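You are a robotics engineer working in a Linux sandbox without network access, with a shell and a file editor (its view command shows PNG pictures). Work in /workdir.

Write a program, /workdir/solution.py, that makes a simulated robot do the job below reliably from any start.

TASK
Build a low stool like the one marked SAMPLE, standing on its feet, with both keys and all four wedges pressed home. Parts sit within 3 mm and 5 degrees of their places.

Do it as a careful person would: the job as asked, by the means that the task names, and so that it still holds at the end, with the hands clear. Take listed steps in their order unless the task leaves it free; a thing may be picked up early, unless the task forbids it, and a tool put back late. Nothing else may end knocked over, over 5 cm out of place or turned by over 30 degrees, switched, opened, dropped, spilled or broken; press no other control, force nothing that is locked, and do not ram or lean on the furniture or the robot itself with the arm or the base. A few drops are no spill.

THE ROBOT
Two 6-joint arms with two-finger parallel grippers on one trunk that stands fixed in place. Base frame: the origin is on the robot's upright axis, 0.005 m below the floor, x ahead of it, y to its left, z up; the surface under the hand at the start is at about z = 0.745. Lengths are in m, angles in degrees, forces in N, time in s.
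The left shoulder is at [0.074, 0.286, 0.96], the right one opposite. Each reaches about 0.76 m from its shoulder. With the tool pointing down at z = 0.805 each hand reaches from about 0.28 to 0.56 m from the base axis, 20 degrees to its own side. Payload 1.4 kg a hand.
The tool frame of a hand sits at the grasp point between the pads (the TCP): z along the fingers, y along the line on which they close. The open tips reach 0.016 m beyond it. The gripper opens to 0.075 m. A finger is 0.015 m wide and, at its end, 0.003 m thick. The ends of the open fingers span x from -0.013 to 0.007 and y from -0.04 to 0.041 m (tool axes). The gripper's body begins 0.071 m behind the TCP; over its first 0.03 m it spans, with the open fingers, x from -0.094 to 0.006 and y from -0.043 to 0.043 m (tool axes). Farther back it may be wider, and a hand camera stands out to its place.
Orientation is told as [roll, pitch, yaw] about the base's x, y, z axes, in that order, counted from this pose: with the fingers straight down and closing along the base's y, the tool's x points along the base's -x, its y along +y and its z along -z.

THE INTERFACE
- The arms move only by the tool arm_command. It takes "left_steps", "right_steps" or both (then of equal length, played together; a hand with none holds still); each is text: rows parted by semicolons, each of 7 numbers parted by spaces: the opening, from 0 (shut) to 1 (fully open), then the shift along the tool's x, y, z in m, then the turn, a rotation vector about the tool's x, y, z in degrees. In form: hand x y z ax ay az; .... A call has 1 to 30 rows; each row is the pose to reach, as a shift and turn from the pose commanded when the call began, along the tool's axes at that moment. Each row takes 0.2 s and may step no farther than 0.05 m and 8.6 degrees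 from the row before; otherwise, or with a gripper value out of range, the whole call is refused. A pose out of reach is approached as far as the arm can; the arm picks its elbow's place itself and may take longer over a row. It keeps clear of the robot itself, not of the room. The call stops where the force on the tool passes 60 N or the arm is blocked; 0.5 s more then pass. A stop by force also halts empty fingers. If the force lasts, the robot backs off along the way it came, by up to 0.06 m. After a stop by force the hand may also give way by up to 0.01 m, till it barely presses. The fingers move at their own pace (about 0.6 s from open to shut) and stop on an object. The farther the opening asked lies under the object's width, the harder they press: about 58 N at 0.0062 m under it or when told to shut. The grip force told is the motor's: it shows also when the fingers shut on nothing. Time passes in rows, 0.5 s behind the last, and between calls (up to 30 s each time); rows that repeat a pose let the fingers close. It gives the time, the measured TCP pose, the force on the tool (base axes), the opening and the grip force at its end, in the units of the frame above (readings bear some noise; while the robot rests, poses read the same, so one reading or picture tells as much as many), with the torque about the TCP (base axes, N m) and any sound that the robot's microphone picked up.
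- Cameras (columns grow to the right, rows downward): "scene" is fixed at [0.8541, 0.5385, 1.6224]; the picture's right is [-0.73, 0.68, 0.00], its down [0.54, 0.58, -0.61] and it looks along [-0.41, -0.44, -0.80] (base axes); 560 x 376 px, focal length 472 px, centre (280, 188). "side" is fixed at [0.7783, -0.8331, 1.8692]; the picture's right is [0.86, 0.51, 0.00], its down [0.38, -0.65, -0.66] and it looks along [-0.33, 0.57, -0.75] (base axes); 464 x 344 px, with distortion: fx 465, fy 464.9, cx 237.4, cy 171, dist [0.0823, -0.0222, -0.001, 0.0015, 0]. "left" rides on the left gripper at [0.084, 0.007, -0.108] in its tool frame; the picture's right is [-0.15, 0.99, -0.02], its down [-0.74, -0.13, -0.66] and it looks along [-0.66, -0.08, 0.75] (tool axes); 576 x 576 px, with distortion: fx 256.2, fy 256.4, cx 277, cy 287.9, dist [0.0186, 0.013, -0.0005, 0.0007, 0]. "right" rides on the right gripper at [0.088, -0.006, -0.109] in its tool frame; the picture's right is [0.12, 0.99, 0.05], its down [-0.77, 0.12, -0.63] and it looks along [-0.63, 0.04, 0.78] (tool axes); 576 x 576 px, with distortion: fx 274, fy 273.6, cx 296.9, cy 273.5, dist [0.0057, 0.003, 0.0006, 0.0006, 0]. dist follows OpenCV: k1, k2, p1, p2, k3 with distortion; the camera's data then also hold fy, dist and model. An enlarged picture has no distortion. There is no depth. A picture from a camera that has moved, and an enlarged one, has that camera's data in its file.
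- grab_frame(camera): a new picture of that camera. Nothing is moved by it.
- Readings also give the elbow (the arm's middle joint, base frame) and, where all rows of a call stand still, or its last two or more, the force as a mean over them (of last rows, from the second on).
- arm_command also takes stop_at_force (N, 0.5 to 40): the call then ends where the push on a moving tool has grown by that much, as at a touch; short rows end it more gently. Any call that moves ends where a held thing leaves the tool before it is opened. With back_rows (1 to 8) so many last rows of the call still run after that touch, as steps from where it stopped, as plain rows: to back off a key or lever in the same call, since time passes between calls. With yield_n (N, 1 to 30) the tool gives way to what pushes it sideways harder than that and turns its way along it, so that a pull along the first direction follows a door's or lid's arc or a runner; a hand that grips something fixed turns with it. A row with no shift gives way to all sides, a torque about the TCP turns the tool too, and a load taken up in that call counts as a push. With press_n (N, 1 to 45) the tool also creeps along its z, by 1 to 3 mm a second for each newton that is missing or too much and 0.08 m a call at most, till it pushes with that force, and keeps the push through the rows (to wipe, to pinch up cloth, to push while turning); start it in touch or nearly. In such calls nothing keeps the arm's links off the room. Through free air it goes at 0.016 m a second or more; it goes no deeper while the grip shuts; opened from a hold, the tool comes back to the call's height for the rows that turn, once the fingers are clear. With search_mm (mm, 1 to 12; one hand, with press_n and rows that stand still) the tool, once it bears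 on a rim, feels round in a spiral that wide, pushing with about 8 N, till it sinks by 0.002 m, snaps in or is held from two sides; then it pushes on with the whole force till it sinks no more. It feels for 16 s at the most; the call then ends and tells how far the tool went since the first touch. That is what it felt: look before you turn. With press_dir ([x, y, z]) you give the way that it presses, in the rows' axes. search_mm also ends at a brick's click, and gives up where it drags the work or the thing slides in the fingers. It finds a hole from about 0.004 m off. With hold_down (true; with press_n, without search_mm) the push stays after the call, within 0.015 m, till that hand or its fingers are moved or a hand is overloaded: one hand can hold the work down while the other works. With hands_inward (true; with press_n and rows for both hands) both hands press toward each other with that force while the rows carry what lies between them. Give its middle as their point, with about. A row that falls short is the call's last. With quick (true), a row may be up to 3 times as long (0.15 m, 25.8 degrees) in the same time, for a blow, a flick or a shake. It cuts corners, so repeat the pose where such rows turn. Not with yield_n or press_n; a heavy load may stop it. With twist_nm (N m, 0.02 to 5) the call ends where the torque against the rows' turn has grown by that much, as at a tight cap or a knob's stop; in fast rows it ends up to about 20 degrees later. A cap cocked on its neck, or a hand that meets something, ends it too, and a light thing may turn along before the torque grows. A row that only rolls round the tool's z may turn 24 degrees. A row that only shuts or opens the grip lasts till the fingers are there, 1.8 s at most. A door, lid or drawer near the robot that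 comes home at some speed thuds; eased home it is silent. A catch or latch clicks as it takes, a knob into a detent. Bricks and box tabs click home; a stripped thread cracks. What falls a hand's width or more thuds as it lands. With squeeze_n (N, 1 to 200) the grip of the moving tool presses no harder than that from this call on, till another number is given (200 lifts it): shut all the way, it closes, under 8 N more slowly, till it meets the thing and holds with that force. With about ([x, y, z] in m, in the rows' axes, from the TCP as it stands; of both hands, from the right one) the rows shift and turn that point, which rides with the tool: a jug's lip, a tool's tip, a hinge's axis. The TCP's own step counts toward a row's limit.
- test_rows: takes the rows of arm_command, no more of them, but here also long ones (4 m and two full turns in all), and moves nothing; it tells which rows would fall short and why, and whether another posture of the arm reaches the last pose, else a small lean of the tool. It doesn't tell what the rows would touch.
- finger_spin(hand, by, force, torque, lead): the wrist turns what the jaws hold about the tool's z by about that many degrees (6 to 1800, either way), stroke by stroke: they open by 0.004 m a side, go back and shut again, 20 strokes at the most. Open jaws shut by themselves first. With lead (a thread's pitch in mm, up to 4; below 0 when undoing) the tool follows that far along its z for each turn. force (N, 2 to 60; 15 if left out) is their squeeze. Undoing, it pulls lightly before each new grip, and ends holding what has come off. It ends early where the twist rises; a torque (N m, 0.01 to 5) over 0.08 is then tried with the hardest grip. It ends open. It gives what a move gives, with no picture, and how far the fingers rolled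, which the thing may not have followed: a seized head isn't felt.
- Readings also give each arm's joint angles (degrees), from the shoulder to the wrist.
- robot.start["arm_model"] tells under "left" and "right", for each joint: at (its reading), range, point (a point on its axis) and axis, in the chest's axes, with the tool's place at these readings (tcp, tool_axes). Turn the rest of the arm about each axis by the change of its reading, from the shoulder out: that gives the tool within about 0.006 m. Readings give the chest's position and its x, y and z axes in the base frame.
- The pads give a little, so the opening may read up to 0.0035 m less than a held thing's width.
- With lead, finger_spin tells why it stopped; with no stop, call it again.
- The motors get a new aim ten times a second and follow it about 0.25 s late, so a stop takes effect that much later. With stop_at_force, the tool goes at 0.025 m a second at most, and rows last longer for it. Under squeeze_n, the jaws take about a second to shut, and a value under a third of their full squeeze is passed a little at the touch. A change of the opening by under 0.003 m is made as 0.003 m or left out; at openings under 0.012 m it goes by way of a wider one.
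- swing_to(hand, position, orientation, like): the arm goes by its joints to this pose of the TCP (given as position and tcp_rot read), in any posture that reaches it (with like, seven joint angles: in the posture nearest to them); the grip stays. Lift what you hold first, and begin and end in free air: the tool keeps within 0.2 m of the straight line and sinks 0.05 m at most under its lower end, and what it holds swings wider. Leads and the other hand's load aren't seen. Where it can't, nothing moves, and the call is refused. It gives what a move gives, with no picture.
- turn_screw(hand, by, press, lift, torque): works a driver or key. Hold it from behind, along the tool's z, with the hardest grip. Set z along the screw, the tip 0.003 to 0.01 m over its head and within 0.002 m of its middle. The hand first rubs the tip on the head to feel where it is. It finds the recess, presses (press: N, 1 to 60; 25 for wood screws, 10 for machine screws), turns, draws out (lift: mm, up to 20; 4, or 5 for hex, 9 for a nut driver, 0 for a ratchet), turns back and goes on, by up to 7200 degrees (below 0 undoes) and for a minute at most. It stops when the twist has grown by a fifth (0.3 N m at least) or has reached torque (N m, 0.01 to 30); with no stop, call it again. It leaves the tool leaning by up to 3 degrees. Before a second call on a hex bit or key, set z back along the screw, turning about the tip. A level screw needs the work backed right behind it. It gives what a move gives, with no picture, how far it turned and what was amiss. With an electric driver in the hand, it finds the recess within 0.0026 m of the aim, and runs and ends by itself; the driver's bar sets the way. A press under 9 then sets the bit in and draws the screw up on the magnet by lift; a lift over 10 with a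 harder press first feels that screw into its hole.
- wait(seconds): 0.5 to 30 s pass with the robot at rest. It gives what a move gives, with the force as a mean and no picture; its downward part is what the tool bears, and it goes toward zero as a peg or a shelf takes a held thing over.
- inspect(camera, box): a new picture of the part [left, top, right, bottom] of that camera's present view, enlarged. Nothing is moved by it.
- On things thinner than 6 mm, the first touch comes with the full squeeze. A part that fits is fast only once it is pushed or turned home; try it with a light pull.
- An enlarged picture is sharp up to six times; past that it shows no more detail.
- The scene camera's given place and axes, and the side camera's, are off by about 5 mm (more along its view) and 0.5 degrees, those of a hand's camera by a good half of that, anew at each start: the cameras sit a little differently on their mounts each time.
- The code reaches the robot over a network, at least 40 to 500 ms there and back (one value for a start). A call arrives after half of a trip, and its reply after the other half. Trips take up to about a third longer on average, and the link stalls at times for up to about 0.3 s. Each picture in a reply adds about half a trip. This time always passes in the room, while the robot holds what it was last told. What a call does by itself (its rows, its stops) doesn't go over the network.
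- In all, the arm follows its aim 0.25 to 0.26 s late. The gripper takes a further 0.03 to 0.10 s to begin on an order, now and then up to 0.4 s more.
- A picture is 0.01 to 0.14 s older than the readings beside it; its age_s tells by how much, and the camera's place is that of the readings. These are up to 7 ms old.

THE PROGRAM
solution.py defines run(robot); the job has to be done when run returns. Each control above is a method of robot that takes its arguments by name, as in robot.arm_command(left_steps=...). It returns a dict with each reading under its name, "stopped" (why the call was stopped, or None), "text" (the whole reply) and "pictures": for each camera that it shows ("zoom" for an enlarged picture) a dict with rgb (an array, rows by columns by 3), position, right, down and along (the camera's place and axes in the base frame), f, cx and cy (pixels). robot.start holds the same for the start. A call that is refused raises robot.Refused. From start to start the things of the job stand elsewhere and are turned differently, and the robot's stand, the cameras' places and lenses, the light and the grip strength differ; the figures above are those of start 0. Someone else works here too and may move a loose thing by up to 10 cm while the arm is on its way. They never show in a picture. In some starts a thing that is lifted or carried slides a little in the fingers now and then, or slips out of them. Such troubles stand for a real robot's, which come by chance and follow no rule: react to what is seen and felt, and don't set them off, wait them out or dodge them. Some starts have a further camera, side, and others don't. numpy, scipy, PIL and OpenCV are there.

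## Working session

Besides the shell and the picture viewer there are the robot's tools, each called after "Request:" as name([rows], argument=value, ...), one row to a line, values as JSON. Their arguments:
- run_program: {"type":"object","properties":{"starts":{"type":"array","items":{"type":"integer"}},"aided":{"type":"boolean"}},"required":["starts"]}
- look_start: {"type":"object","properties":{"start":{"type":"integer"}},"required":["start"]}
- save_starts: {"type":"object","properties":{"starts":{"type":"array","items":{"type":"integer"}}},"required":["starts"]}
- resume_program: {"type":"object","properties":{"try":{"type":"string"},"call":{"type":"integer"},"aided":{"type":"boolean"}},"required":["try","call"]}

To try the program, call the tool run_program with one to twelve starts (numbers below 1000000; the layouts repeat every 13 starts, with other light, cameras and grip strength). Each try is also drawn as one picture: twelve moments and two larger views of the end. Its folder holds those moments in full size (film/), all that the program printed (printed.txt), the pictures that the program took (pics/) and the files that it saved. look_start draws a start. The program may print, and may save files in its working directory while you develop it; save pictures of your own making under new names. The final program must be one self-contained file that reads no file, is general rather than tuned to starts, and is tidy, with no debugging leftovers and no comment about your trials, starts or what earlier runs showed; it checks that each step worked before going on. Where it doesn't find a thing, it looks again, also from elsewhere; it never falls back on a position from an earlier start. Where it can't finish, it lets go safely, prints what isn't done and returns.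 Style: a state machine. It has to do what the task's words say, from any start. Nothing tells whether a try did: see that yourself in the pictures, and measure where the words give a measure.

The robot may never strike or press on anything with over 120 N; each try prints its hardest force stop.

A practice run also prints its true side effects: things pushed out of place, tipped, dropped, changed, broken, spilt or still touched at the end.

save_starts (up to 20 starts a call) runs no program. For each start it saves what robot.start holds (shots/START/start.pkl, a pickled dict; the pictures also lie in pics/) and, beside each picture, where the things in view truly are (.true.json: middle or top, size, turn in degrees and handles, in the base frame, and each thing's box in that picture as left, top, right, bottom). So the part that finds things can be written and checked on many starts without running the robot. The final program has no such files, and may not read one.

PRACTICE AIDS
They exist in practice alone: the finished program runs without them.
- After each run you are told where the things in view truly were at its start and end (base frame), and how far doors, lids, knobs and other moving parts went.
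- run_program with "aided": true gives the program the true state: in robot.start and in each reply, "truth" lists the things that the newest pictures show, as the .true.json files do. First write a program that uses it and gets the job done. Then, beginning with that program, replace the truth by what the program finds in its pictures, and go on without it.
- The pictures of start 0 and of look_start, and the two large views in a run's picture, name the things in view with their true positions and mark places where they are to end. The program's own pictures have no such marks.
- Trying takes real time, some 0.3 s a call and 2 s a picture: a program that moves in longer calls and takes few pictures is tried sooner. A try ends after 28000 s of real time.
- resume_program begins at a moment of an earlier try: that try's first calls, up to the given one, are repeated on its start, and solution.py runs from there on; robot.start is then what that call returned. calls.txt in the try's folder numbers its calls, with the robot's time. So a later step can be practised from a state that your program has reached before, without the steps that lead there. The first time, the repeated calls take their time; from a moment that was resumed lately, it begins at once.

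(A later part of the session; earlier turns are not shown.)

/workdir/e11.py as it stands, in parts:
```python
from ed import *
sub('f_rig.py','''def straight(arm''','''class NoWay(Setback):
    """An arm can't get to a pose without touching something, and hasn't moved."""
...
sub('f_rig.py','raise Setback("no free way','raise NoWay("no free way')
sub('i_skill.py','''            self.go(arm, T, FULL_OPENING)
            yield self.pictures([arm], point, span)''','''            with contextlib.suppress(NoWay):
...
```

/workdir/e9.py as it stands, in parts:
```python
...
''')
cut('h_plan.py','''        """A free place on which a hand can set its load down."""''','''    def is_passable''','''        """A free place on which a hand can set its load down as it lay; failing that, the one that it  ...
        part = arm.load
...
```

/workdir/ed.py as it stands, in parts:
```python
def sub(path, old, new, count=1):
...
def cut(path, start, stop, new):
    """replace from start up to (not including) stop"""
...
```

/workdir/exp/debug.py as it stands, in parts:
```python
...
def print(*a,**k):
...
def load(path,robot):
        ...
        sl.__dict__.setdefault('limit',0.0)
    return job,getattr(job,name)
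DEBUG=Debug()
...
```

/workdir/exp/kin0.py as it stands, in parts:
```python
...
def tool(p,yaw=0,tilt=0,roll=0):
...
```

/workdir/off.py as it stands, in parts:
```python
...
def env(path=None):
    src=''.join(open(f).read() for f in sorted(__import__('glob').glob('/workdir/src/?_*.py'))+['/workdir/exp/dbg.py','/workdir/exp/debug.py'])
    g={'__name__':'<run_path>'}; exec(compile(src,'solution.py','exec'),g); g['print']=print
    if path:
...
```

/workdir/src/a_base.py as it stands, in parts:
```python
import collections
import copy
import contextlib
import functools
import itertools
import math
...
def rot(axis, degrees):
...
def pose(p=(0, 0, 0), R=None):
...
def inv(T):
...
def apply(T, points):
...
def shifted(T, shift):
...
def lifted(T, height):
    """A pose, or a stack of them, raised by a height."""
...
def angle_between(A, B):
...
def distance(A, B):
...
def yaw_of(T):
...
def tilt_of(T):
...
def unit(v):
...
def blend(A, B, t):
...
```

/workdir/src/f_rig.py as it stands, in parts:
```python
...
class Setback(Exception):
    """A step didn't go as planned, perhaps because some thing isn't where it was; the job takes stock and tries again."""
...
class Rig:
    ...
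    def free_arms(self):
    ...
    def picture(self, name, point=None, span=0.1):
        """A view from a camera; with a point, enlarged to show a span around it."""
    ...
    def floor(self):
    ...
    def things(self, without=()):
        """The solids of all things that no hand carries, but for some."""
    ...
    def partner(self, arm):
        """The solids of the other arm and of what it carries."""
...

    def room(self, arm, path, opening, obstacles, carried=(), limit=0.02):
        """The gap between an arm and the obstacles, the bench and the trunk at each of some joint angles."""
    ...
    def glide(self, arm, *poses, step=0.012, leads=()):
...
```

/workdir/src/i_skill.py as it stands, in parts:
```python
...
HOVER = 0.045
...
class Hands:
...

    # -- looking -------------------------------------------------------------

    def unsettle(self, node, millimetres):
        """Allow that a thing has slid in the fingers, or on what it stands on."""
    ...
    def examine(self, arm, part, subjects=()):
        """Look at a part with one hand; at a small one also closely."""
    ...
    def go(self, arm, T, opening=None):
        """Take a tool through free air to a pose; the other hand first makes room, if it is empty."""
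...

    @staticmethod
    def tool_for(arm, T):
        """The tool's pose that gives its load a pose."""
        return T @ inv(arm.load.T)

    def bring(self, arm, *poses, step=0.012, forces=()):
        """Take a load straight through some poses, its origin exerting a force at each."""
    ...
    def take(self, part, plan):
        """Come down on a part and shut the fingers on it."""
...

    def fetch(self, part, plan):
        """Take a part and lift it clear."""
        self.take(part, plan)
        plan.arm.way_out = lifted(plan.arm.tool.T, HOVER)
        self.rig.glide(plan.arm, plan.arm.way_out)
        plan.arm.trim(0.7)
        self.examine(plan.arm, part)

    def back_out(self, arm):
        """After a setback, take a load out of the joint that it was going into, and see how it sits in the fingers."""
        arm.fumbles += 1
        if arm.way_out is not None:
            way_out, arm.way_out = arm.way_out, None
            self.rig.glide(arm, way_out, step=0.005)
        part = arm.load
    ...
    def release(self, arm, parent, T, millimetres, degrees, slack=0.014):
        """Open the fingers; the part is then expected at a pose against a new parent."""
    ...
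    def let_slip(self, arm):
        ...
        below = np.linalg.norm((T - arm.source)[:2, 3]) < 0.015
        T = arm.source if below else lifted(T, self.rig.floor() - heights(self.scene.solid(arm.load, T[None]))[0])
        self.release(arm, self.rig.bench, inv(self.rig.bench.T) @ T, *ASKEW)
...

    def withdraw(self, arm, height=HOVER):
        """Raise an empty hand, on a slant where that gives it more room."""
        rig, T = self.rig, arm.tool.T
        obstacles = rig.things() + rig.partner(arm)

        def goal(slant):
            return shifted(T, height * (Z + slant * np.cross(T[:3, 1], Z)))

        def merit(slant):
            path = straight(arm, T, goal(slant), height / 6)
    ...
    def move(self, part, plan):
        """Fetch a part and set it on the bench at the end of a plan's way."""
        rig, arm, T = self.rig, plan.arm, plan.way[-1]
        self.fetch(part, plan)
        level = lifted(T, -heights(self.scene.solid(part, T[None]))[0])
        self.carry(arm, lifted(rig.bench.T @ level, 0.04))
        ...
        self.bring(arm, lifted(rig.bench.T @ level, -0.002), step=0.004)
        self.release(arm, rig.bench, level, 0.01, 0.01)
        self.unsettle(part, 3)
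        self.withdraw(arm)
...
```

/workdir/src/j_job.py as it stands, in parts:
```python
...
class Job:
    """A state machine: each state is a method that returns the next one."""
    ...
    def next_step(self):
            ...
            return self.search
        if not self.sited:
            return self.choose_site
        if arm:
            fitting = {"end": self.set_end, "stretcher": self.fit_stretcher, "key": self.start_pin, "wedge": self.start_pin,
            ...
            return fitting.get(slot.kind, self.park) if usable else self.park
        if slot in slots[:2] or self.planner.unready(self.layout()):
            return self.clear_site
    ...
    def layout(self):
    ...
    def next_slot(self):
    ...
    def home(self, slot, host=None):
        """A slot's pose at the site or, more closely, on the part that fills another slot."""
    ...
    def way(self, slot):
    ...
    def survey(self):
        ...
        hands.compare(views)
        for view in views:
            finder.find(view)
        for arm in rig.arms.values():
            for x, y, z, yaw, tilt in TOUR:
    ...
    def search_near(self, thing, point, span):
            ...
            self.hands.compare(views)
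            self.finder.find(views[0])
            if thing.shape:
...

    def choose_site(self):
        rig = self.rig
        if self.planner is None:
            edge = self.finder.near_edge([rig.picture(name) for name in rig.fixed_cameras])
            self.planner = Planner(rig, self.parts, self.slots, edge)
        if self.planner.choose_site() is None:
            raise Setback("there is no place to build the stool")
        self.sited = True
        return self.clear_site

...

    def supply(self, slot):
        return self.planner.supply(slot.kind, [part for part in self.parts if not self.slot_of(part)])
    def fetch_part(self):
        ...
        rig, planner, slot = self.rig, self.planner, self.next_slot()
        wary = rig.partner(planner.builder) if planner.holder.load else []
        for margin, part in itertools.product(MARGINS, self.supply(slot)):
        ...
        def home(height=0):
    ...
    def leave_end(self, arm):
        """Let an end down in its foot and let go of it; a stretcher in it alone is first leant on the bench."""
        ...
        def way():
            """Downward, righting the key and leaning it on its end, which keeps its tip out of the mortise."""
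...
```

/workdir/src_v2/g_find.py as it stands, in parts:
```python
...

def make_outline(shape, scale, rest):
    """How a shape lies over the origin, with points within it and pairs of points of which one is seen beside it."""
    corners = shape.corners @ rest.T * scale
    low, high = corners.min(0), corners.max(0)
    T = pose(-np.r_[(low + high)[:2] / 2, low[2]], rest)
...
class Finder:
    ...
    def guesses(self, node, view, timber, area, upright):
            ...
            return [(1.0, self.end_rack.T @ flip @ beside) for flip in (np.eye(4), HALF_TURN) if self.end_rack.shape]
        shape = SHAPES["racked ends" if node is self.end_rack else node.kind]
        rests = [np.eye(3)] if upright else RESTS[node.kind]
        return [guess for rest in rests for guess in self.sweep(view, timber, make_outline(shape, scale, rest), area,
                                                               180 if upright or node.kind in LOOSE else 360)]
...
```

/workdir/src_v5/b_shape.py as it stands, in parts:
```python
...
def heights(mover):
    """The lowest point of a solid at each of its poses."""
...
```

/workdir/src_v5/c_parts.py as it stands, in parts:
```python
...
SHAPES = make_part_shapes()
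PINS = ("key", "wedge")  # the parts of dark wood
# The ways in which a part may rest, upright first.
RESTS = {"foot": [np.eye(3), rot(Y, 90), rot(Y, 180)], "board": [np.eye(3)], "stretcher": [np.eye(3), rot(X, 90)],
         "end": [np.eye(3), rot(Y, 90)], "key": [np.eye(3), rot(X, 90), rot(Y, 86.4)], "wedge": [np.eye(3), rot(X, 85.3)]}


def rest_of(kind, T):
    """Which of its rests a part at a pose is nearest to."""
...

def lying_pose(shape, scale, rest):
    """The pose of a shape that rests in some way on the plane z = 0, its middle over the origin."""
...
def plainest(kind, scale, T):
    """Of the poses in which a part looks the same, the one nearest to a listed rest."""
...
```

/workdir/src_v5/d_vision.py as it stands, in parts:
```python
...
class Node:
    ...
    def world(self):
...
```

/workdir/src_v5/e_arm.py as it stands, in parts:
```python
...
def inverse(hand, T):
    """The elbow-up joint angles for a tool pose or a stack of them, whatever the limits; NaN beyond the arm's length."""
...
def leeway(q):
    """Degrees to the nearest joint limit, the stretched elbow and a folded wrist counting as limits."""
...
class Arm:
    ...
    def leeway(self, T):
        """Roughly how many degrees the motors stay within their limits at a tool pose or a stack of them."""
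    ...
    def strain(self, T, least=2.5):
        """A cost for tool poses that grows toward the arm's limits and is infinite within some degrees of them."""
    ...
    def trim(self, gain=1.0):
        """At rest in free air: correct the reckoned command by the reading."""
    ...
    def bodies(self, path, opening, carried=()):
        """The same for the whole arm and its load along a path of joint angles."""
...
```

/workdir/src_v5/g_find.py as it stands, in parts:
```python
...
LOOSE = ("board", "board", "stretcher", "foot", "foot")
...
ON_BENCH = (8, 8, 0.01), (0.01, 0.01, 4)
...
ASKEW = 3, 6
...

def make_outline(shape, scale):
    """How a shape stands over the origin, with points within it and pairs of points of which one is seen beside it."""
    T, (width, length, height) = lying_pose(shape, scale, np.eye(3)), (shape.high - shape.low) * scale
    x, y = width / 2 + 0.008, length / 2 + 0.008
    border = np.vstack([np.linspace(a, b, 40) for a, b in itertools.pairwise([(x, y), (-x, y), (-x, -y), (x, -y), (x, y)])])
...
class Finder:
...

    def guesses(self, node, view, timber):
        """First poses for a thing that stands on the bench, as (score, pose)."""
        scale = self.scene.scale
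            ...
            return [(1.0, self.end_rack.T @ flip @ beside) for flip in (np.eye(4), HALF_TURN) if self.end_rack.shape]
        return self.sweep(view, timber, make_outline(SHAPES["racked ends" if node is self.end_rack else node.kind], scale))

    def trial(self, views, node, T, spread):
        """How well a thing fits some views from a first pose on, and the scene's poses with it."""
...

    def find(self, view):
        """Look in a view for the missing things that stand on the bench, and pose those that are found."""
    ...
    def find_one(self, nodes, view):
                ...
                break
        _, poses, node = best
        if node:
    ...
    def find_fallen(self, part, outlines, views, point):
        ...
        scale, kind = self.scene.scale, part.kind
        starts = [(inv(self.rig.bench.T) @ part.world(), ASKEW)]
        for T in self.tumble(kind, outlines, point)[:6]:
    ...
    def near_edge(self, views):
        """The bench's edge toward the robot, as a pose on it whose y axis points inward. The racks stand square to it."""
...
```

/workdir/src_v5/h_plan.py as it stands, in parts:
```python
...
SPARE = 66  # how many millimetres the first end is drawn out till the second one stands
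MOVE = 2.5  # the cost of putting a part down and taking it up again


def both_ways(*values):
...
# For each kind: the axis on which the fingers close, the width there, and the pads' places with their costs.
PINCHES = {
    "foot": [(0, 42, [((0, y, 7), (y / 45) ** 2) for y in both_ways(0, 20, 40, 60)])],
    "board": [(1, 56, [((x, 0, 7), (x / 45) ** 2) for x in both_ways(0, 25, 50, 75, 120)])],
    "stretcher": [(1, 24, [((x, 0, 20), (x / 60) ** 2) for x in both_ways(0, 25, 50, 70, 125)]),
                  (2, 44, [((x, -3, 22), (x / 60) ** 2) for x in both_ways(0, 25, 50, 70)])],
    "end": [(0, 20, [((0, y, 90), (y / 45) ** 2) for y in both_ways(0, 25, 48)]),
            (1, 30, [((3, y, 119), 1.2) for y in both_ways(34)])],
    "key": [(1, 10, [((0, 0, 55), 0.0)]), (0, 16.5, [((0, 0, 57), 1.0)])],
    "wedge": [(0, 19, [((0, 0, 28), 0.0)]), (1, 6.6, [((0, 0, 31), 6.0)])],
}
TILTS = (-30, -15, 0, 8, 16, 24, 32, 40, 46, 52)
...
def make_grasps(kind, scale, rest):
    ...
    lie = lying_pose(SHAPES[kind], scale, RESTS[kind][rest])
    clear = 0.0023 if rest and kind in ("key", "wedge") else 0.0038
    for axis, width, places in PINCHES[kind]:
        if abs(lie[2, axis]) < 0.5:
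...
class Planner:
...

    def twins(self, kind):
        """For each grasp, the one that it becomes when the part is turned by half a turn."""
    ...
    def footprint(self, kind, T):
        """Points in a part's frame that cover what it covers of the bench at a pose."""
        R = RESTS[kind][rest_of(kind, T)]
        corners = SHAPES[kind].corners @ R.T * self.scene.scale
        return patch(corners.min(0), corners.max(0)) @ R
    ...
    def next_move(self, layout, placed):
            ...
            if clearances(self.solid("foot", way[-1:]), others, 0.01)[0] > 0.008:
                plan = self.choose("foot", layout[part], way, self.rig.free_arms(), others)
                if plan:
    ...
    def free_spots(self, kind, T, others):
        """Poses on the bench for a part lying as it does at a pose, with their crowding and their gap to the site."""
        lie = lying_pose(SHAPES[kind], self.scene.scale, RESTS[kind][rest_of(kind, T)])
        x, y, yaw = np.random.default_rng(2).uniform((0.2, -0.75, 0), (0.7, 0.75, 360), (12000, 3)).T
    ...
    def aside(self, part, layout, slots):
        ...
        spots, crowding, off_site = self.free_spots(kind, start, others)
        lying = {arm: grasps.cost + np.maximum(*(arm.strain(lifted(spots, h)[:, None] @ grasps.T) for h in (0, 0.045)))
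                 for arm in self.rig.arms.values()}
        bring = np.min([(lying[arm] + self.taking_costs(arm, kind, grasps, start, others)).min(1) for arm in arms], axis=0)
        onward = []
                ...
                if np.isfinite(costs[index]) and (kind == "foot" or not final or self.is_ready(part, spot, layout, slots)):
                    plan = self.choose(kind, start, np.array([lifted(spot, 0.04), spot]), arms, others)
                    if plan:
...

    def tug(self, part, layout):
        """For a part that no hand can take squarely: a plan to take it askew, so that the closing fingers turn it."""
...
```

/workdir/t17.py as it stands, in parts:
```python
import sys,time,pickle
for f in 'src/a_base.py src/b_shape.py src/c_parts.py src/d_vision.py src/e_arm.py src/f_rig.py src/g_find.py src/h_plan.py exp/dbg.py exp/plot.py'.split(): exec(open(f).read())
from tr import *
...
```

```bash
cd /workdir && cat ed.py && cat > p4.py <<'EOF'
from ed import *
sub('src/a_base.py','import copy\nimport contextlib\n','import contextlib\nimport copy\n')
sub('src/c_parts.py','''# The ways in which a part may rest, upright first.
RESTS = {"foot": [np.eye(3), rot(Y, 90), rot(Y, 180)], "board": [np.eye(3)], "stretcher": [np.eye(3), rot(X, 90)],
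         "end": [np.eye(3), rot(Y, 90)], "key": [np.eye(3), rot(X, 90), rot(Y, 86.4)], "wedge": [np.eye(3), rot(X, 85.3)]}
''','''# The ways in which a part may rest: upright first, then each a quarter turn farther from it.
RESTS = {"foot": [np.eye(3), rot(Y, 90), rot(Y, 180)], "board": [np.eye(3), rot(X, 90)], "stretcher": [np.eye(3), rot(X, 90)],
         "end": [np.eye(3), rot(Y, 90), rot(X, 90) @ rot(Y, 90)],
         "key": [np.eye(3), rot(X, 90), rot(Y, 86.4)], "wedge": [np.eye(3), rot(X, 85.3)]}
''')
sub('src/c_parts.py','''def lying_pose(shape, scale, rest):''','''def is_overturned(kind, T):
    """Whether a part lies on a face from which no hand can bring it upright in one go."""
    return kind not in PINS and rest_of(kind, T) > (kind == "end")


def resting(kind, T):
    """The turn of the rest that a part at a pose is nearest to, either way round."""
    return max((R @ rot(Z, yaw) for R in RESTS[kind] for yaw in (0, 180)), key=lambda R: R[2] @ T[2, :3])


def settled(kind, scale, T):
    """The pose on the plane z = 0 into which a part drops about its lowest corner."""
    corners, rest = SHAPES[kind].corners * scale, resting(kind, T)
    R, pivot = rot(Z, yaw_of(T[:3, :3] @ rest.T)) @ rest, corners[(corners @ T[2, :3]).argmin()]
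    return pose((*(apply(T, pivot) - R @ pivot)[:2], -(corners @ R[2]).min()), R)


def lying_pose(shape, scale, rest):''')

# finder
sub('src/g_find.py','''def make_outline(shape, scale):
    """How a shape stands over the origin, with points within it and pairs of points of which one is seen beside it."""
    T, (width, length, height) = lying_pose(shape, scale, np.eye(3)), (shape.high - shape.low) * scale
''','''def make_outline(shape, scale, rest):
    """How a shape rests over the origin, with points within it and pairs of points of which one is seen beside it."""
    T, (width, length, height) = lying_pose(shape, scale, rest), np.ptp(shape.corners @ rest.T, axis=0) * scale
''')
sub('src/g_find.py','''    def guesses(self, node, view, timber):
        """First poses for a thing that stands on the bench, as (score, pose)."""''','''    def guesses(self, node, view, timber, rests):
        """First poses for a thing that rests on the bench in one of some ways, as (score, pose)."""''')
sub('src/g_find.py','''        return self.sweep(view, timber, make_outline(SHAPES["racked ends" if node is self.end_rack else node.kind], scale))
''','''        shape = SHAPES["racked ends" if node is self.end_rack else node.kind]
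        return [guess for rest in rests for guess in self.sweep(view, timber, make_outline(shape, scale, rest))]
''')
cut('src/g_find.py','    def find(self, view):','        _, poses, node = best','''    def find(self, view, lost=()):
        """Look in a view for the missing things on the bench, and pose those that are found. Lost parts may lie on any face."""
        loose = [part for part in self.parts if part.kind in LOOSE or (part.kind == "end" and part.parent is self.rig.bench)]
        for group in ([self.sample], [self.end_rack], [self.key_rack], loose):
            while self.find_one({node.kind: node for node in group if node.shape is None}.values(), view, lost):
                pass

    def find_one(self, nodes, view, lost):
        if not nodes:
            return False
        timber = self.timber(view)
        guesses = [(*guess, node) for node in nodes
                   for guess in self.guesses(node, view, timber, RESTS[node.kind] if node in lost else [np.eye(3)])]
        best = (0.6 if lost else 0.5, None, None)
        for _, T, node in sorted(guesses, key=lambda guess: -guess[0])[:6]:
            best = max(best, (*self.trial([view], node, T, ON_BENCH), node), key=lambda option: option[0])
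            if DEBUG and lost: print('   ',node.kind,round(_,2),T[:2,3]*1000,round(yaw_of(T)),'rest',rest_of(node.kind,T) if node.kind in RESTS else 0,'best',round(best[0],2))
            if best[0] > 0.7 and not lost:
                break
''')
sub('src/g_find.py','starts = [(inv(self.rig.bench.T) @ part.world(), ASKEW)]','starts = [(plainest(kind, scale, inv(self.rig.bench.T) @ part.world()), ASKEW)]')
sub('src/j_job.py','''        for view in views:
            finder.find(view)
        strays''','''        for view in views:
            finder.find(view, self.lost)
        strays''')
sub('src/j_job.py','self.finder.find(views[0])','self.finder.find(views[0], self.lost)')
EOF
python3 p4.py && grep -n "def find(" -A32 src/g_find.py
```

```text
def sub(path, old, new, count=1):
    path='/workdir/src/'+path if '/' not in path else path
    s=open(path).read(); assert old in s, (path, old[:80]); open(path,'w').write(s.replace(old,new,count))
def cut(path, start, stop, new):
    """replace from start up to (not including) stop"""
    path='/workdir/src/'+path if '/' not in path else path
    s=open(path).read(); a=s.index(start); b=s.index(stop,a) if stop else len(s)
    open(path,'w').write(s[:a]+new+s[b:])
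90:    def find(self, view, lost=()):
91-        """Look in a view for the missing things on the bench, and pose those that are found. Lost parts may lie on any face."""
92-        loose = [part for part in self.parts if part.kind in LOOSE or (part.kind == "end" and part.parent is self.rig.bench)]
93-        for group in ([self.sample], [self.end_rack], [self.key_rack], loose):
94-            while self.find_one({node.kind: node for node in group if node.shape is None}.values(), view, lost):
95-                pass
96-
97-    def find_one(self, nodes, view, lost):
98-        if not nodes:
99-            return False
100-        timber = self.timber(view)
101-        guesses = [(*guess, node) for node in nodes
102-                   for guess in self.guesses(node, view, timber, RESTS[node.kind] if node in lost else [np.eye(3)])]
103-        best = (0.6 if lost else 0.5, None, None)
104-        for _, T, node in sorted(guesses, key=lambda guess: -guess[0])[:6]:
105-            best = max(best, (*self.trial([view], node, T, ON_BENCH), node), key=lambda option: option[0])
106-            if DEBUG and lost: print('   ',node.kind,round(_,2),T[:2,3]*1000,round(yaw_of(T)),'rest',rest_of(node.kind,T) if node.kind in RESTS else 0,'best',round(best[0],2))
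107-            if best[0] > 0.7 and not lost:
108-                break
109-        _, poses, node = best
110-        if node:
111-            self.scene.restore(poses)
112-            self.scene.reset(node, self.rig.bench, node.T, (80, 80, 0.01), (0.01, 0.01, 20), WORLD)
113-            self.show(node, True)
114-            self.scene.measure(view, node)
115-            self.scene.loosen(node, (1.5, 1.5, 0), (0, 0, 1), WORLD)
116-        return node is not None
117-
118-    def stray_wood(self, view, kind):
119-        """Places on the bench where a view shows wood that no known thing accounts for, as (area, point)."""
120-        mask = cv2.morphologyEx(np.uint8(self.timber(view, kind in PINS) > 0.3), cv2.MORPH_OPEN, np.ones((3, 3), np.uint8))
121-        _, _, stats, centres = cv2.connectedComponentsWithStats(mask)
122-        camera = view.camera.world()
```

```bash
cd /workdir && cat > p5.py <<'EOF'
from ed import *
cut('h_plan.py','PINCHES = {','    "key": [','''PINCHES = {
    "foot": [(0, 42, [((0, y, 7), (y / 45) ** 2) for y in both_ways(0, 20, 40, 60)]),
             (2, 24, [((-11, y, 12), (y / 60) ** 2) for y in both_ways(0, 25, 50)])],
    "board": [(1, 56, [((x, 0, 7), (x / 45) ** 2) for x in both_ways(0, 25, 50, 75, 120)]),
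              (2, 18, [((x, 16, 9), (x / 45) ** 2) for x in both_ways(0, 25, 50, 75)])],
    "stretcher": [(1, 24, [((x, 0, 20), (x / 60) ** 2) for x in both_ways(0, 25, 50, 70, 125)]),
                  (2, 44, [((x, 4, 22), (x / 60) ** 2) for x in both_ways(0, 25, 50, 75)])],
    "end": [(0, 20, [((0, y, 90), (y / 45) ** 2) for y in both_ways(0, 25, 48)]),
            (1, 30, [((0, y, 121), 1.2) for y in both_ways(34)])],
''')
sub('h_plan.py','MOVE = 2.5  # the cost of putting a part down and taking it up again\n','MOVE = 2.5  # the cost of putting a part down and taking it up again\nTIPPING = 69  # degrees of roll after which any part drops onto its next face\n')
sub('h_plan.py','''        R = RESTS[kind][rest_of(kind, T)]
        corners = SHAPES''','''        R = resting(kind, T)
        corners = SHAPES''')
sub('h_plan.py','lie = lying_pose(SHAPES[kind], self.scene.scale, RESTS[kind][rest_of(kind, T)])','lie = lying_pose(SHAPES[kind], self.scene.scale, resting(kind, T))')
sub('h_plan.py','''    def tug(self, part, layout):''','''    def tip(self, part, layout):
        """A plan that sets an overturned part down so far rolled that it drops onto its next face."""
        kind, start, arms = part.kind, layout[part], self.rig.free_arms()
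        grasps, others = self.grasps(kind, start), self.waiting(self.slots[0], layout, part)
        after, before = (pose(R=RESTS[kind][rest_of(kind, start) - back]) for back in (1, 0))
        spots, crowding, off_site = self.free_spots(kind, after, others)
        spots = spots @ inv(after) @ blend(before, after, TIPPING / 90)
        spots = lifted(spots, self.rig.floor() + 0.004 - heights(self.solid(kind, spots)).min(initial=1))
        steps = np.array([pose(0.045 * before[2, :3]), np.eye(4)])
        options = []
        for arm in arms:
            costs = (self.taking_costs(arm, kind, grasps, start, others) + self.hand_costs(arm, grasps, spots[:1], [], 0.008)
                     + np.max([arm.strain(spots[:, None] @ step @ grasps.T) for step in steps], axis=0))
            costs = costs.min(1) + crowding + MOVE * (off_site < 0.03)
            options += [(costs[index], arm, spots[index]) for index in np.flatnonzero(np.isfinite(costs))]
        if DEBUG: print('  tip options',len(options),np.sort([o[0] for o in options])[:5])
        plans = (self.choose(kind, start, spot @ steps, [arm], others + self.rig.partner(arm) * (len(arms) < 2), flips=FLIPS[:1])
                 for _, arm, spot in sorted(options, key=lambda option: option[0])[:60])
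        return next(filter(None, plans), None)

    def tug(self, part, layout):''')
cut('i_skill.py','    def withdraw(self','        def merit(slant)','''    def withdraw(self, arm, height=HOVER):
        """Raise an empty hand in the plane of its pads, on a slant where that gives it more room."""
        rig, T = self.rig, arm.tool.T
        obstacles, level = rig.things() + rig.partner(arm), unit(np.cross(T[:3, 1], Z))

        def goal(slant):
            return shifted(T, height * (np.cross(level, T[:3, 1]) + slant * level))

''')
cut('i_skill.py','        self.release(arm, rig.bench, level, 0.01, 0.01)','        self.unsettle(part, 3)','''        rest = settled(part.kind, self.scene.scale, level)
        self.release(arm, rig.bench, rest, 0.01, 0.01, 0.014 if angle_between(rest, level) < 5 else 0.005)
''')
sub('i_skill.py','''"""Fetch a part and set it on the bench at the end of a plan's way."""''','''"""Fetch a part and set it on the bench at the end of a plan's way, on a face or on an edge."""''')
sub('j_job.py','''        if not self.sited:
            return self.choose_site
''','''        if self.planner is None:
            return self.measure_bench
        if self.overturned() and not arm:
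            return self.tip_part
        if not self.sited:
            return self.choose_site
''')
cut('j_job.py','    def choose_site(self):','        if self.planner.choose_site() is None','''    def measure_bench(self):
        edge = self.finder.near_edge([self.rig.picture(name) for name in self.rig.fixed_cameras])
        self.planner = Planner(self.rig, self.parts, self.slots, edge)
        return self.tip_part if self.overturned() else self.choose_site

    def overturned(self):
        return [part for part in self.parts if part.parent is self.rig.bench and is_overturned(part.kind, part.world())]

    def tip_part(self):
        """Roll a part that lies on a wrong face onto the next one; if need be, the holder lets go of its end for that."""
        planner, part = self.planner, self.overturned()[0]
        plan = planner.tip(part, self.layout()) or planner.tug(part, self.layout())
        if plan:
            self.hands.move(part, plan)
            return self.next_step
        if planner.holder.load is None:
            raise Setback("the %s can't be turned over" % part.kind)
        self.leave_end(planner.holder)
        return self.tip_part

    def choose_site(self):
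''')
EOF
python3 p5.py && ./mkd.sh && python3 lint.py; cat t51.py | head -40
```

```text
unused var fit {'cams'}
import off,numpy as np
g=off.env('runs/043_start15/state_249.pkl'); globals().update({k:v for k,v in g.items() if not k.startswith('__')})
job=g['job']; rig=job.rig; pl=job.planner
sl=job.slots[5]
way=job.way(sl); gr=pl.grasps('key')
print('gaps',np.array(job.gaps())*1000)
for s in job.slots[:5]: print(s.kind,job.offset(s.part,job.home(s))*1000,np.degrees(rotvec(inv(job.home(s))@s.part.world())))
for part in job.supply(sl):
    start=part.world(); obstacles=rig.things([part])
    for arm in rig.arms.values():
        for flip in FLIPS:
            poses=np.array([start,lifted(start,0.045),*way@flip])
            st=arm.strain(poses[:,None]@gr.T); c=gr.cost+st[:2].max(0)+st[2:].max(0)
            for i in np.flatnonzero(np.isfinite(c)):
                grasp=flip@gr.T[i]; w=gr.width[i]
                path=inverse(arm.hand,way@grasp)
                r=rig.room(arm,path,w+0.008,obstacles,limit=0.01)
                r0=rig.room(arm,path,w,obstacles,limit=0.01)
                o=pl.opening_for(arm,start@flip,grasp,w,[*obstacles,pl.solid('key',start)])
                print(arm.hand,i,'w %.1f c %.1f'%(w*1000,c[i]),r*1000,r0*1000,o)
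```

```bash
cd /workdir && cat > p6.py <<'EOF'
from ed import *
sub('f_rig.py','''    def room(self, arm, path,''','''    def busy(self):
        """The solids of an arm that holds something while the other is free."""
        return self.partner(*self.free_arms()) if len(self.free_arms()) == 1 else []

    def room(self, arm, path,''')
sub('h_plan.py','others + self.rig.partner(arm) * (len(arms) < 2), flips','others, self.rig.busy(), flips')
sub('h_plan.py','''np.array([lifted(spot, 0.04), spot]), arms, others)''','''np.array([lifted(spot, 0.04), spot]), arms, others, self.rig.busy())''')
sub('h_plan.py','''way, self.rig.free_arms(), others)''','''way, self.rig.free_arms(), others, self.rig.busy())''')
cut('j_job.py','        wary = rig.partner(planner.builder)','            if plan:','''        way, arms = self.way(slot), planner.arms_for(slot.kind)
        for margin, part in itertools.product(MARGINS, self.supply(slot)):
            plan = planner.choose(slot.kind, part.world(), way, arms, rig.things([part]), rig.busy(), margin)
''')
EOF
python3 p6.py && cat > t60.py <<'EOF'
import off,numpy as np,sys,time
for p in sys.argv[1:]:
    g=off.env('runs/%s/state_%s.pkl'%tuple(p.split('/'))); globals().update({k:v for k,v in g.items() if not k.startswith('__')})
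    job=g['job']; rig=job.rig; pl=job.planner
    print('==',p,[a.hand for a in rig.free_arms()],'builder',pl.builder.hand,'site',pl.site[:2,3]*1000,round(yaw_of(pl.site)))
    for part in job.overturned():
        t=time.time(); plan=pl.tip(part,job.layout()); print(part.kind,part.world()[:3,3]*1000,rest_of(part.kind,part.world()),'%.1fs'%(time.time()-t))
        if plan:
            DEBUG.plan(part,plan); T=plan.way[-1]@plan.grasp; print('  tool',T[:3,3]*1000,'z',T[:3,2]*100,'q',inverse(plan.arm.hand,T),'room',rig.room(plan.arm,[inverse(plan.arm.hand,T)],plan.width,[])*1000,[ (heights(b)[0]-rig.floor()).round(4)*1000 for b,_ in plan.arm.bodies([inverse(plan.arm.hand,T)],plan.width)])
    if not job.overturned():
        sl=job.next_slot()
        for part in job.supply(sl):
            print(part.kind,part.world()[:3,3]*1000,rest_of(part.kind,part.world()),'axis',part.world()[:3,2]*100)
            for m in MARGINS:
                plan=pl.choose(sl.kind,part.world(),job.way(sl),pl.arms_for(sl.kind),rig.things([part]),rig.busy(),m); print('direct',plan is not None)
            plan=pl.aside(part,job.layout(),[sl]); print('aside',plan is not None)
            if plan: DEBUG.plan(part,plan)
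EOF
python3 t60.py 047_start37/175 046_start3/215 046_start6/110 046_start8/319 046_start0/225
```

```text
== 047_start37/175 ['right'] builder right site [ 395. -165.] -100
  tip options 273 [1.1 1.1 1.1 1.2 1.2]
stretcher [ 408.8 -629.8  757.6] 1 0.4s
 PLAN stretcher right at [ 0.   3.9 21.3] close z tilt 0 to [ 650.2 -270.2  754. ] 113
  tool [ 645.3 -272.4  778.9] z [ 90.6  23.2 -35.5] q [ -6.8  61.7 101.4 -51.   70.3  79.1] room [5.1] [np.float64(46.800000000000004), np.float64(5.1000000000000005), np.float64(14.200000000000001), np.float64(159.89999999999998), np.float64(81.3), np.float64(73.7)]
== 046_start3/215 ['left', 'right'] builder right site [350.  -0.] -90
  tip options 267 [1.3 1.3 1.3 1.3 1.3]
stretcher [ 426.5 -165.2  747.6] 1 1.2s
 PLAN stretcher right at [-23.8   3.8  21. ] close z tilt 0 to [596.1 -71.  744.1] 127
  tool [605.9 -93.3 768.7] z [ 65.8  66.4 -35.5] q [ 17.5  61.1 107.7 -55.6  64.2 -97.5] room [5.] [np.float64(5.0), np.float64(46.300000000000004), np.float64(13.799999999999999), np.float64(169.7), np.float64(84.5), np.float64(74.1)]
== 046_start6/110 ['left', 'right'] builder right site [ 350. -135.] -100
  tip options 358 [0.9 0.9 0.9 1.  1. ]
foot [ 363.2 -223.8  760.4] 1 3.5s
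 PLAN foot right at [-10.6 -24.1  11.6] close z tilt 0 to [ 674.6 -503.9  751.4] -41
  tool [ 650.5 -509.6  769.3] z [ 24.9 -91.9 -30.4] q [ -7.9  71.1  75.2 -17.2 151.2 114. ] room [3.3] [np.float64(33.8), np.float64(9.5), np.float64(6.3), np.float64(169.1), np.float64(89.6), np.float64(80.0)]
== 046_start8/319 ['right'] builder right site [440. -30.] -90
end [ 625.5 -174.   794.8] 1 axis [ 99.3 -11.9  -0. ]
direct False
direct False
aside False
== 046_start0/225 ['right'] builder right site [365. -90.] -90
end [ 536.4 -113.2  756.6] 1 axis [ 98.9 -14.7   0. ]
direct False
direct False
aside False
```

```bash
cd /workdir && cat > p7.py <<'EOF'
from ed import *
cut('h_plan.py','        spots = spots @ inv(after)','        spots = lifted(spots, self.rig.floor() + 0.004','''        onward = np.min([self.lying_costs(arm, self.grasps(kind, after), spots).min(1) for arm in arms], axis=0)
        spots = spots @ inv(after) @ blend(before, after, TIPPING / 90)
''')
sub('h_plan.py','costs = costs.min(1) + crowding + MOVE','costs = costs.min(1) + onward + crowding + MOVE')
sub('h_plan.py','''        lying = {arm: grasps.cost + np.maximum(*(arm.strain(lifted(spots, h)[:, None] @ grasps.T) for h in (0, 0.045)))
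                 for arm in self.rig.arms.values()}
''','''        lying = {arm: self.lying_costs(arm, grasps, spots) for arm in self.rig.arms.values()}
''')
sub('h_plan.py','''    def twins(self, kind):''','''    @staticmethod
    def lying_costs(arm, grasps, spots):
        """The costs of each grasp on a part at each of some free spots."""
        return grasps.cost + np.maximum(*(arm.strain(lifted(spots, h)[:, None] @ grasps.T) for h in (0, 0.045)))

    def twins(self, kind):''')
sub('exp/debug.py',"    return job,getattr(job,name)","    for p in job.parts:\n        if p.parent is job.rig.bench and tilt_of(p.T)>45: p.T=plainest(p.kind,job.scene.scale,p.T)\n    return job,getattr(job,name)")
EOF
python3 p7.py && python3 t60.py 047_start37/175 046_start3/215 046_start6/110 046_start8/319 | sed 's/np.float64//g'
cat > t61.py <<'EOF'
import off,numpy as np,sys,time
g=off.env('runs/046_start0/state_225.pkl'); globals().update({k:v for k,v in g.items() if not k.startswith('__')})
job=g['job']; rig=job.rig; pl=job.planner; sl=job.next_slot(); part=job.supply(sl)[0]; start=part.world()
gr=pl.grasps('end',start); arm=pl.builder
others=pl.waiting(job.slots[0],job.layout(),part)
tk=pl.taking_costs(arm,'end',gr,start,others)
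hc=pl.hand_costs(arm,gr,start[None],[pl.solid('end',start)],0.012)
for i,T in enumerate(gr.T):
    W=start@T; out=[]
    for flip in FLIPS:
        way=job.way(sl)@flip
        out+=[pl.hand_costs(arm,gr,way,pl.built(sl,pl.site)+pl.holding,0.008)[i],arm.leeway(way@T).min()]
    print(i,apply(T,PAD)*1000,'pick tilt %.0f'%math.degrees(math.asin(-W[2,0])),'place %.0f'%(180-tilt_of(T)),'hand %.1f take %.1f'%(hc[i],tk[i]),np.array(out))
EOF
python3 t61.py
```

```text
== 047_start37/175 ['right'] builder right site [ 395. -165.] -100
  tip options 167 [2.4 2.5 2.5 2.7 2.7]
stretcher [ 408.8 -629.8  757.6] 1 0.8s
 PLAN stretcher right at [-24.1   3.9  21.3] close z tilt 0 to [ 558.3 -204.4  754. ] 77
  tool [ 548.1 -225.4  778.8] z [ 91.1 -20.5 -35.8] q [ 23.7  55.1 121.4 -61.  123.6 -75.2] room [5.3] [(5.3), (47.1), (14.7), (158.4), (89.5), (74.30000000000001)]
== 046_start3/215 ['left', 'right'] builder right site [350.  -0.] -90
  tip options 232 [2.4 2.7 2.7 2.7 2.7]
stretcher [ 426.5 -165.2  747.6] 1 1.6s
 PLAN stretcher right at [-47.7   3.8  21. ] close z tilt 0 to [526.5 121.4 744.1] 119
  tool [545.3  75.6 768.6] z [ 82.   44.6 -35.8] q [ 35.4  64.6  99.1 -52.6  96.4  92.5] room [5.3] [(46.5), (5.3), (14.4), (170.7), (78.3), (71.0)]
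== 046_start6/110 ['left', 'right'] builder right site [ 350. -135.] -100
  tip options 297 [1.7 1.8 1.8 1.9 2. ]
foot [ 363.2 -223.8  760.4] 1 1.3s
 PLAN foot right at [-10.6  24.1  11.6] close z tilt 0 to [465.9 276.2 751.4] 70
  tool [434.5 272.4 769.3] z [ 77.   56.1 -30.4] q [ 58.4  74.6  74.  -39.6 111.3  85.6] room [3.3] [(33.8), (9.5), (6.3), (170.7), (67.4), (65.4)]
== 046_start8/319 ['right'] builder right site [440. -30.] -90
  tip options 36 [12.5 12.8 12.8 12.9 13.3]
end [ 625.5 -174.   794.8] 2 1.1s
0 [ -1.9 -33.6 119.5] pick tilt -30 place 60 hand 2.1 take inf [  2.1 -36.5   2.1  10.1]
1 [ -1.1 -33.6 119.5] pick tilt -15 place 75 hand 1.4 take inf [  inf -50.    1.4  -4.3]
2 [  0.  -33.6 119.5] pick tilt 0 place 90 hand 1.2 take inf [  inf -60.4   1.2 -67.8]
3 [ -0.6 -33.6 119.5] pick tilt 8 place 98 hand 1.3 take inf [  inf -58.4   1.3 -68.4]
4 [ -1.2 -33.6 119.5] pick tilt 16 place 106 hand 1.4 take inf [  inf -65.6   inf -79. ]
5 [ -1.6 -33.6 119.5] pick tilt 24 place 114 hand inf take inf [  inf -71.8   inf -83.8]
6 [ -1.9 -33.6 119.5] pick tilt 32 place 122 hand inf take inf [  inf -77.1   inf -86.7]
7 [ -2.1 -33.6 119.5] pick tilt 40 place 130 hand inf take inf [  inf -81.5   inf -89. ]
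8 [ -2.  -33.6 119.5] pick tilt 46 place 136 hand inf take inf [  inf -84.2   inf -90.5]
9 [ -1.9 -33.6 119.5] pick tilt 52 place 142 hand inf take inf [  inf -86.4   inf -91.9]
10 [ -4.5 -33.6 119.5] pick tilt -38 place 52 hand 2.6 take inf [  2.6 -29.8   2.6  18.1]
11 [ -1.9 -33.6 119.5] pick tilt -30 place 120 hand inf take inf [  inf -68.5   inf -90.1]
12 [ -1.1 -33.6 119.5] pick tilt -15 place 105 hand inf take inf [  inf -57.7   1.4 -82.9]
13 [  0.  -33.6 119.5] pick tilt -0 place 90 hand inf take inf [  inf -43.9   1.2 -28.9]
14 [ -0.6 -33.6 119.5] pick tilt 8 place 82 hand inf take inf [  inf -36.2   1.3  -8.8]
15 [ -1.2 -33.6 119.5] pick tilt 16 place 74 hand inf take inf [  inf -28.5   1.4  -2. ]
16 [ -1.6 -33.6 119.5] pick tilt 24 place 66 hand inf take inf [  inf -20.8   1.8   5.3]
17 [ -1.9 -33.6 119.5] pick tilt 32 place 58 hand 2.2 take inf [  inf -13.8   2.2  12.8]
18 [ -2.1 -33.6 119.5] pick tilt 40 place 50 hand 2.8 take inf [ inf -7.7  2.8 20.4]
19 [ -2.  -33.6 119.5] pick tilt 46 place 44 hand 3.3 take inf [ 3.3 -3.3  3.3 26.2]
20 [ -1.9 -33.6 119.5] pick tilt 52 place 38 hand inf take inf [ 3.8  0.8  3.8 27.5]
21 [ -4.5 -33.6 119.5] pick tilt -38 place 128 hand inf take inf [  inf -73.3   inf -93.2]
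22 [ -1.9  33.6 119.5] pick tilt -30 place 60 hand 2.1 take inf [  inf -31.2   2.1  10.1]
23 [ -1.1  33.6 119.5] pick tilt -15 place 75 hand 1.4 take inf [  inf -48.2   1.4  -4.1]
24 [  0.   33.6 119.5] pick tilt 0 place 90 hand 1.2 take inf [  inf -99.    1.2 -67.8]
25 [ -0.6  33.6 119.5] pick tilt 8 place 98 hand 1.3 take inf [  inf -99.    1.3 -50.5]
26 [ -1.2  33.6 119.5] pick tilt 16 place 106 hand 1.4 take inf [  inf -99.    inf -61.2]
27 [ -1.6  33.6 119.5] pick tilt 24 place 114 hand inf take inf [  inf -99.    inf -66.6]
28 [ -1.9  33.6 119.5] pick tilt 32 place 122 hand inf take inf [  inf -99.    inf -70.1]
29 [ -2.1  33.6 119.5] pick tilt 40 place 130 hand inf take inf [  inf -99.9   inf -72.8]
30 [ -2.   33.6 119.5] pick tilt 46 place 136 hand inf take inf [   inf -101.8    inf  -74.6]
31 [ -1.9  33.6 119.5] pick tilt 52 place 142 hand inf take inf [   inf -103.2    inf  -76.2]
32 [ -4.5  33.6 119.5] pick tilt -38 place 52 hand 2.6 take inf [  2.6 -23.9   2.6  18.1]
33 [ -1.9  33.6 119.5] pick tilt -30 place 120 hand inf take inf [   inf  -99.     inf -105.4]
34 [ -1.1  33.6 119.5] pick tilt -15 place 105 hand inf take inf [  inf -99.    1.4 -65.1]
35 [  0.   33.6 119.5] pick tilt -0 place 90 hand inf take inf [  inf -99.    1.2 -15.6]
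36 [ -0.6  33.6 119.5] pick tilt 8 place 82 hand inf take inf [  inf -99.    1.3  -7.4]
37 [ -1.2  33.6 119.5] pick tilt 16 place 74 hand inf take inf [  inf -99.    1.4  -1.1]
38 [ -1.6  33.6 119.5] pick tilt 24 place 66 hand inf take inf [  inf -35.4   1.8   5.9]
39 [ -1.9  33.6 119.5] pick tilt 32 place 58 hand 2.2 take inf [  inf -24.2   2.2  13.2]
40 [ -2.1  33.6 119.5] pick tilt 40 place 50 hand 2.8 take inf [  inf -14.8   2.8  20.6]
41 [ -2.   33.6 119.5] pick tilt 46 place 44 hand 3.3 take inf [ inf -9.5  3.3 26.3]
42 [ -1.9  33.6 119.5] pick tilt 52 place 38 hand inf take inf [ inf -4.7  3.8 28. ]
43 [ -4.5  33.6 119.5] pick tilt -38 place 128 hand inf take inf [  inf  -99.   inf -102.]
```

```bash
cd /workdir && grep -h "PLAN end" runs/043*/log.txt runs/047*/log.txt | awk '{for(i=1;i<=NF;i++) if($i=="close") print $(i+1)}' | sort | uniq -c; cat > p8.py <<'EOF'
from ed import *
cut('h_plan.py','PINCHES = {','TILTS = ','''PINCHES = {
    "foot": [(0, 42, [((0, y, 7), (y / 45) ** 2) for y in both_ways(0, 20, 40, 60)])],
    "board": [(1, 56, [((x, 0, 7), (x / 45) ** 2) for x in both_ways(0, 25, 50, 75, 120)])],
    "stretcher": [(1, 24, [((x, 0, 20), (x / 60) ** 2) for x in both_ways(0, 25, 50, 70, 125)])],
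    "end": [(0, 20, [((0, y, 90), (y / 45) ** 2) for y in both_ways(0, 25, 48)]),
            (1, 30, [((0, y, 121), 1.2) for y in both_ways(34)])],
    "key": [(1, 10, [((0, 0, 55), 0.0)]), (0, 16.5, [((0, 0, 57), 1.0)])],
    "wedge": [(0, 19, [((0, 0, 28), 0.0)]), (1, 6.6, [((0, 0, 31), 6.0)])],
}
# More of them, for parts that have fallen over.
FALLEN_PINCHES = {
    "foot": [(2, 24, [((-11, y, 12), (y / 45) ** 2) for y in both_ways(0, 25, 50)])],
    "board": [(2, 18, [((x, 16, 9), (x / 45) ** 2) for x in both_ways(0, 25, 50, 75)])],
    "stretcher": [(2, 44, [((x, 4, 22), (x / 45) ** 2) for x in both_ways(0, 25, 50, 75)])],
    "end": [(0, 20, [((0, 48, z), (z / 45 - 1.2) ** 2) for z in (15, 54)]),
            (1, 50.6, [((-3, y, z), 0.0) for y in both_ways(37.7) for z in (49, 59)]),
            (1, 70, [((0, 0, -8), 1.2)])],
}
''')
sub('h_plan.py','in PINCHES[kind]:','in PINCHES[kind] + FALLEN_PINCHES.get(kind, []) * (rest > 0):')
sub('h_plan.py','rest and kind in ("key", "wedge")','rest and kind in PINS')
EOF
python3 p8.py;  python3 t60.py 046_start8/319 046_start0/225 | sed 's/np.float64//g'
```

```text
    101 x
      1 y
== 046_start8/319 ['right'] builder right site [440. -30.] -90
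  tip options 81 [7.9 8.  8.  8.  8.1]
end [ 625.5 -174.   794.8] 2 0.9s
 PLAN end right at [-0.  44.9 14. ] close x tilt 38 to [ 616.8 -175.7  769.6] 109
  tool [ 568.3 -166.9  788.4] z [ 60.3  76.7 -22.1] q [  5.1  57.  121.5 -70.2  44.8 -86.3] room [20.] [(30.0), (55.800000000000004), (23.900000000000002), (168.9), (91.0), (78.5)]
== 046_start0/225 ['right'] builder right site [365. -90.] -90
end [ 536.4 -113.2  756.6] 1 axis [ 98.9 -14.7   0. ]
direct False
direct False
aside True
 PLAN end right at [ -3.  -37.2  48.4] close y tilt 74 to [ 580.9 -152.1  756.7] -87
```

```bash
cd /workdir && cat > p9.py <<'EOF'
from ed import *
cut('i_skill.py','    def fetch(self','    def back_out','''    def fetch(self, part, plan):
        """Take a part and lift it clear; higher, if it swings down in the fingers."""
        arm = plan.arm
        self.take(part, plan)
        base = self.lowest(part)
        for _ in range(3):
            arm.way_out = lifted(arm.tool.T, HOVER)
            self.rig.glide(arm, arm.way_out)
            arm.trim(0.7)
            self.examine(arm, part)
            if self.lowest(part) > base + HOVER / 4:
                break

''')
sub('i_skill.py','''    # -- looking ---''','''    def lowest(self, node, T=None):
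        """The height of a thing's lowest point, as it is or at a pose."""
        return heights(self.scene.solid(node, (node.world() if T is None else T)[None]))[0]

    # -- looking ---''')
sub('i_skill.py','heights(self.scene.solid(arm.load, T[None]))[0]','self.lowest(arm.load)')
sub('i_skill.py','-heights(self.scene.solid(part, T[None]))[0]','-self.lowest(part, T)')
sub('j_job.py','''        if slot in slots[:2] or self.planner.unready''','''        if self.strayed_feet():
            return self.reclaim_feet
        if slot in slots[:2] or self.planner.unready''')
sub('j_job.py','''    def supply(self, slot):''','''    def strayed_feet(self):
        """The slots whose foot has been pushed off its place before its end came."""
        homes = {end.host: self.home(end.host) for end in (self.slots[2], self.slots[4]) if end.host.part and not end.part}
        return [slot for slot, T in homes.items() if distance(slot.part.world(), T) > 0.015 or angle_between(slot.part.world(), T) > 12]

    def reclaim_feet(self):
        for slot in self.strayed_feet():
            slot.part = None
        return self.clear_site

    def supply(self, slot):''')
EOF
python3 p9.py; cat > exp/stopframe.py <<'EOF'


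_close=Job.close_frame
def close_frame(self):
    print('!! reached close_frame [%d]'%self.rig.robot.n); return None
Job.close_frame=close_frame
EOF
./mkd.sh "runs/047_start37/state_153.pkl runs/046_start3/state_168.pkl runs/046_start6/state_090.pkl runs/046_start8/state_214.pkl runs/046_start0/state_109.pkl" exp/stopframe.py && python3 lint.py
```

```text
unused var fit {'cams'}
unused global _close
```

Request:
resume_program(try="047_start37", call=153, aided=true)

```text
start 37: the program ran to its end; ended at 392 s after 103 calls; force stops 0; side effects: none; picture: runs/048_start37/film.png
truly, at the start (base frame, m): stool stretcher middle [0.477, -0.211, 0.766], turned 86.0 degrees; stool end middle [0.511, -0.432, 0.82], turned -99.0 degrees; stool foot middle [0.599, -0.16, 0.757], turned -30.0 degrees; seat board middle [0.527, 0.081, 0.754], turned -23.0 degrees; tusk key middle [0.377, -0.44, 0.78], turned -99.0 degrees; stool end middle [0.499, -0.508, 0.82], turned -99.0 degrees; stool foot middle [0.63, 0.293, 0.757], turned -147.0 degrees; seat board middle [0.537, 0.191, 0.754], turned -14.0 degrees; tusk key middle [0.368, -0.498, 0.78], turned -99.0 degrees; tenon wedge middle [0.331, -0.387, 0.77], turned -99.0 degrees; tenon wedge middle [0.324, -0.433, 0.77], turned -99.0 degrees; tenon wedge middle [0.317, -0.479, 0.77], turned -99.0 degrees; tenon wedge middle [0.31, -0.525, 0.77], turned -99.0 degrees
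truly, at the end (base frame, m): stool stretcher middle [0.648, -0.268, 0.757], turned 61.0 degrees; stool end middle [0.42, -0.021, 0.822], turned -101.0 degrees; stool foot middle [0.42, -0.021, 0.757], turned -101.0 degrees; seat board middle [0.527, 0.081, 0.754], turned -23.0 degrees; tusk key middle [0.377, -0.44, 0.78], turned -99.0 degrees; stool end middle [0.499, -0.508, 0.82], turned -99.0 degrees; stool foot middle [0.38, -0.259, 0.757], turned -100.0 degrees; seat board middle [0.537, 0.191, 0.754], turned -14.0 degrees; tusk key middle [0.368, -0.498, 0.78], turned -99.0 degrees; tenon wedge middle [0.331, -0.387, 0.77], turned -99.0 degrees; tenon wedge middle [0.324, -0.433, 0.77], turned -99.0 degrees; tenon wedge middle [0.317, -0.479, 0.77], turned -99.0 degrees; tenon wedge middle [0.31, -0.525, 0.77], turned -99.0 degrees
!! found stretcher moved 27 turned 93 up [   0. -100.   -0.] low -0 [158]
!! [170] stopped in row 1 (right hand): the held thing left the tool; the commanded pose is now the ['tip_part', 'move', 'carry'] ['end', 'stretcher']
!! lost stretcher [179]
!! found stretcher moved 95 turned 70 up [ -0. 100.   0.] low 0 [187]
!! [212] the stretcher can't be turned over ['tip_part'] []
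!! [219] the stretcher can't be turned over ['tip_part'] []
!! [225] the stretcher can't be turned over ['tip_part'] []
!! [232] the stretcher can't be turned over ['tip_part'] []
!! [238] the stretcher can't be turned over ['tip_part'] []
!! [244] the stretcher can't be turned over ['tip_part'] []
!! [250] the stretcher can't be turned over ['tip_part'] []
Not done; not built in: stretcher, end, key, key, board, board, wedge, wedge, wedge, wedge; not in its place: foot, end.
```

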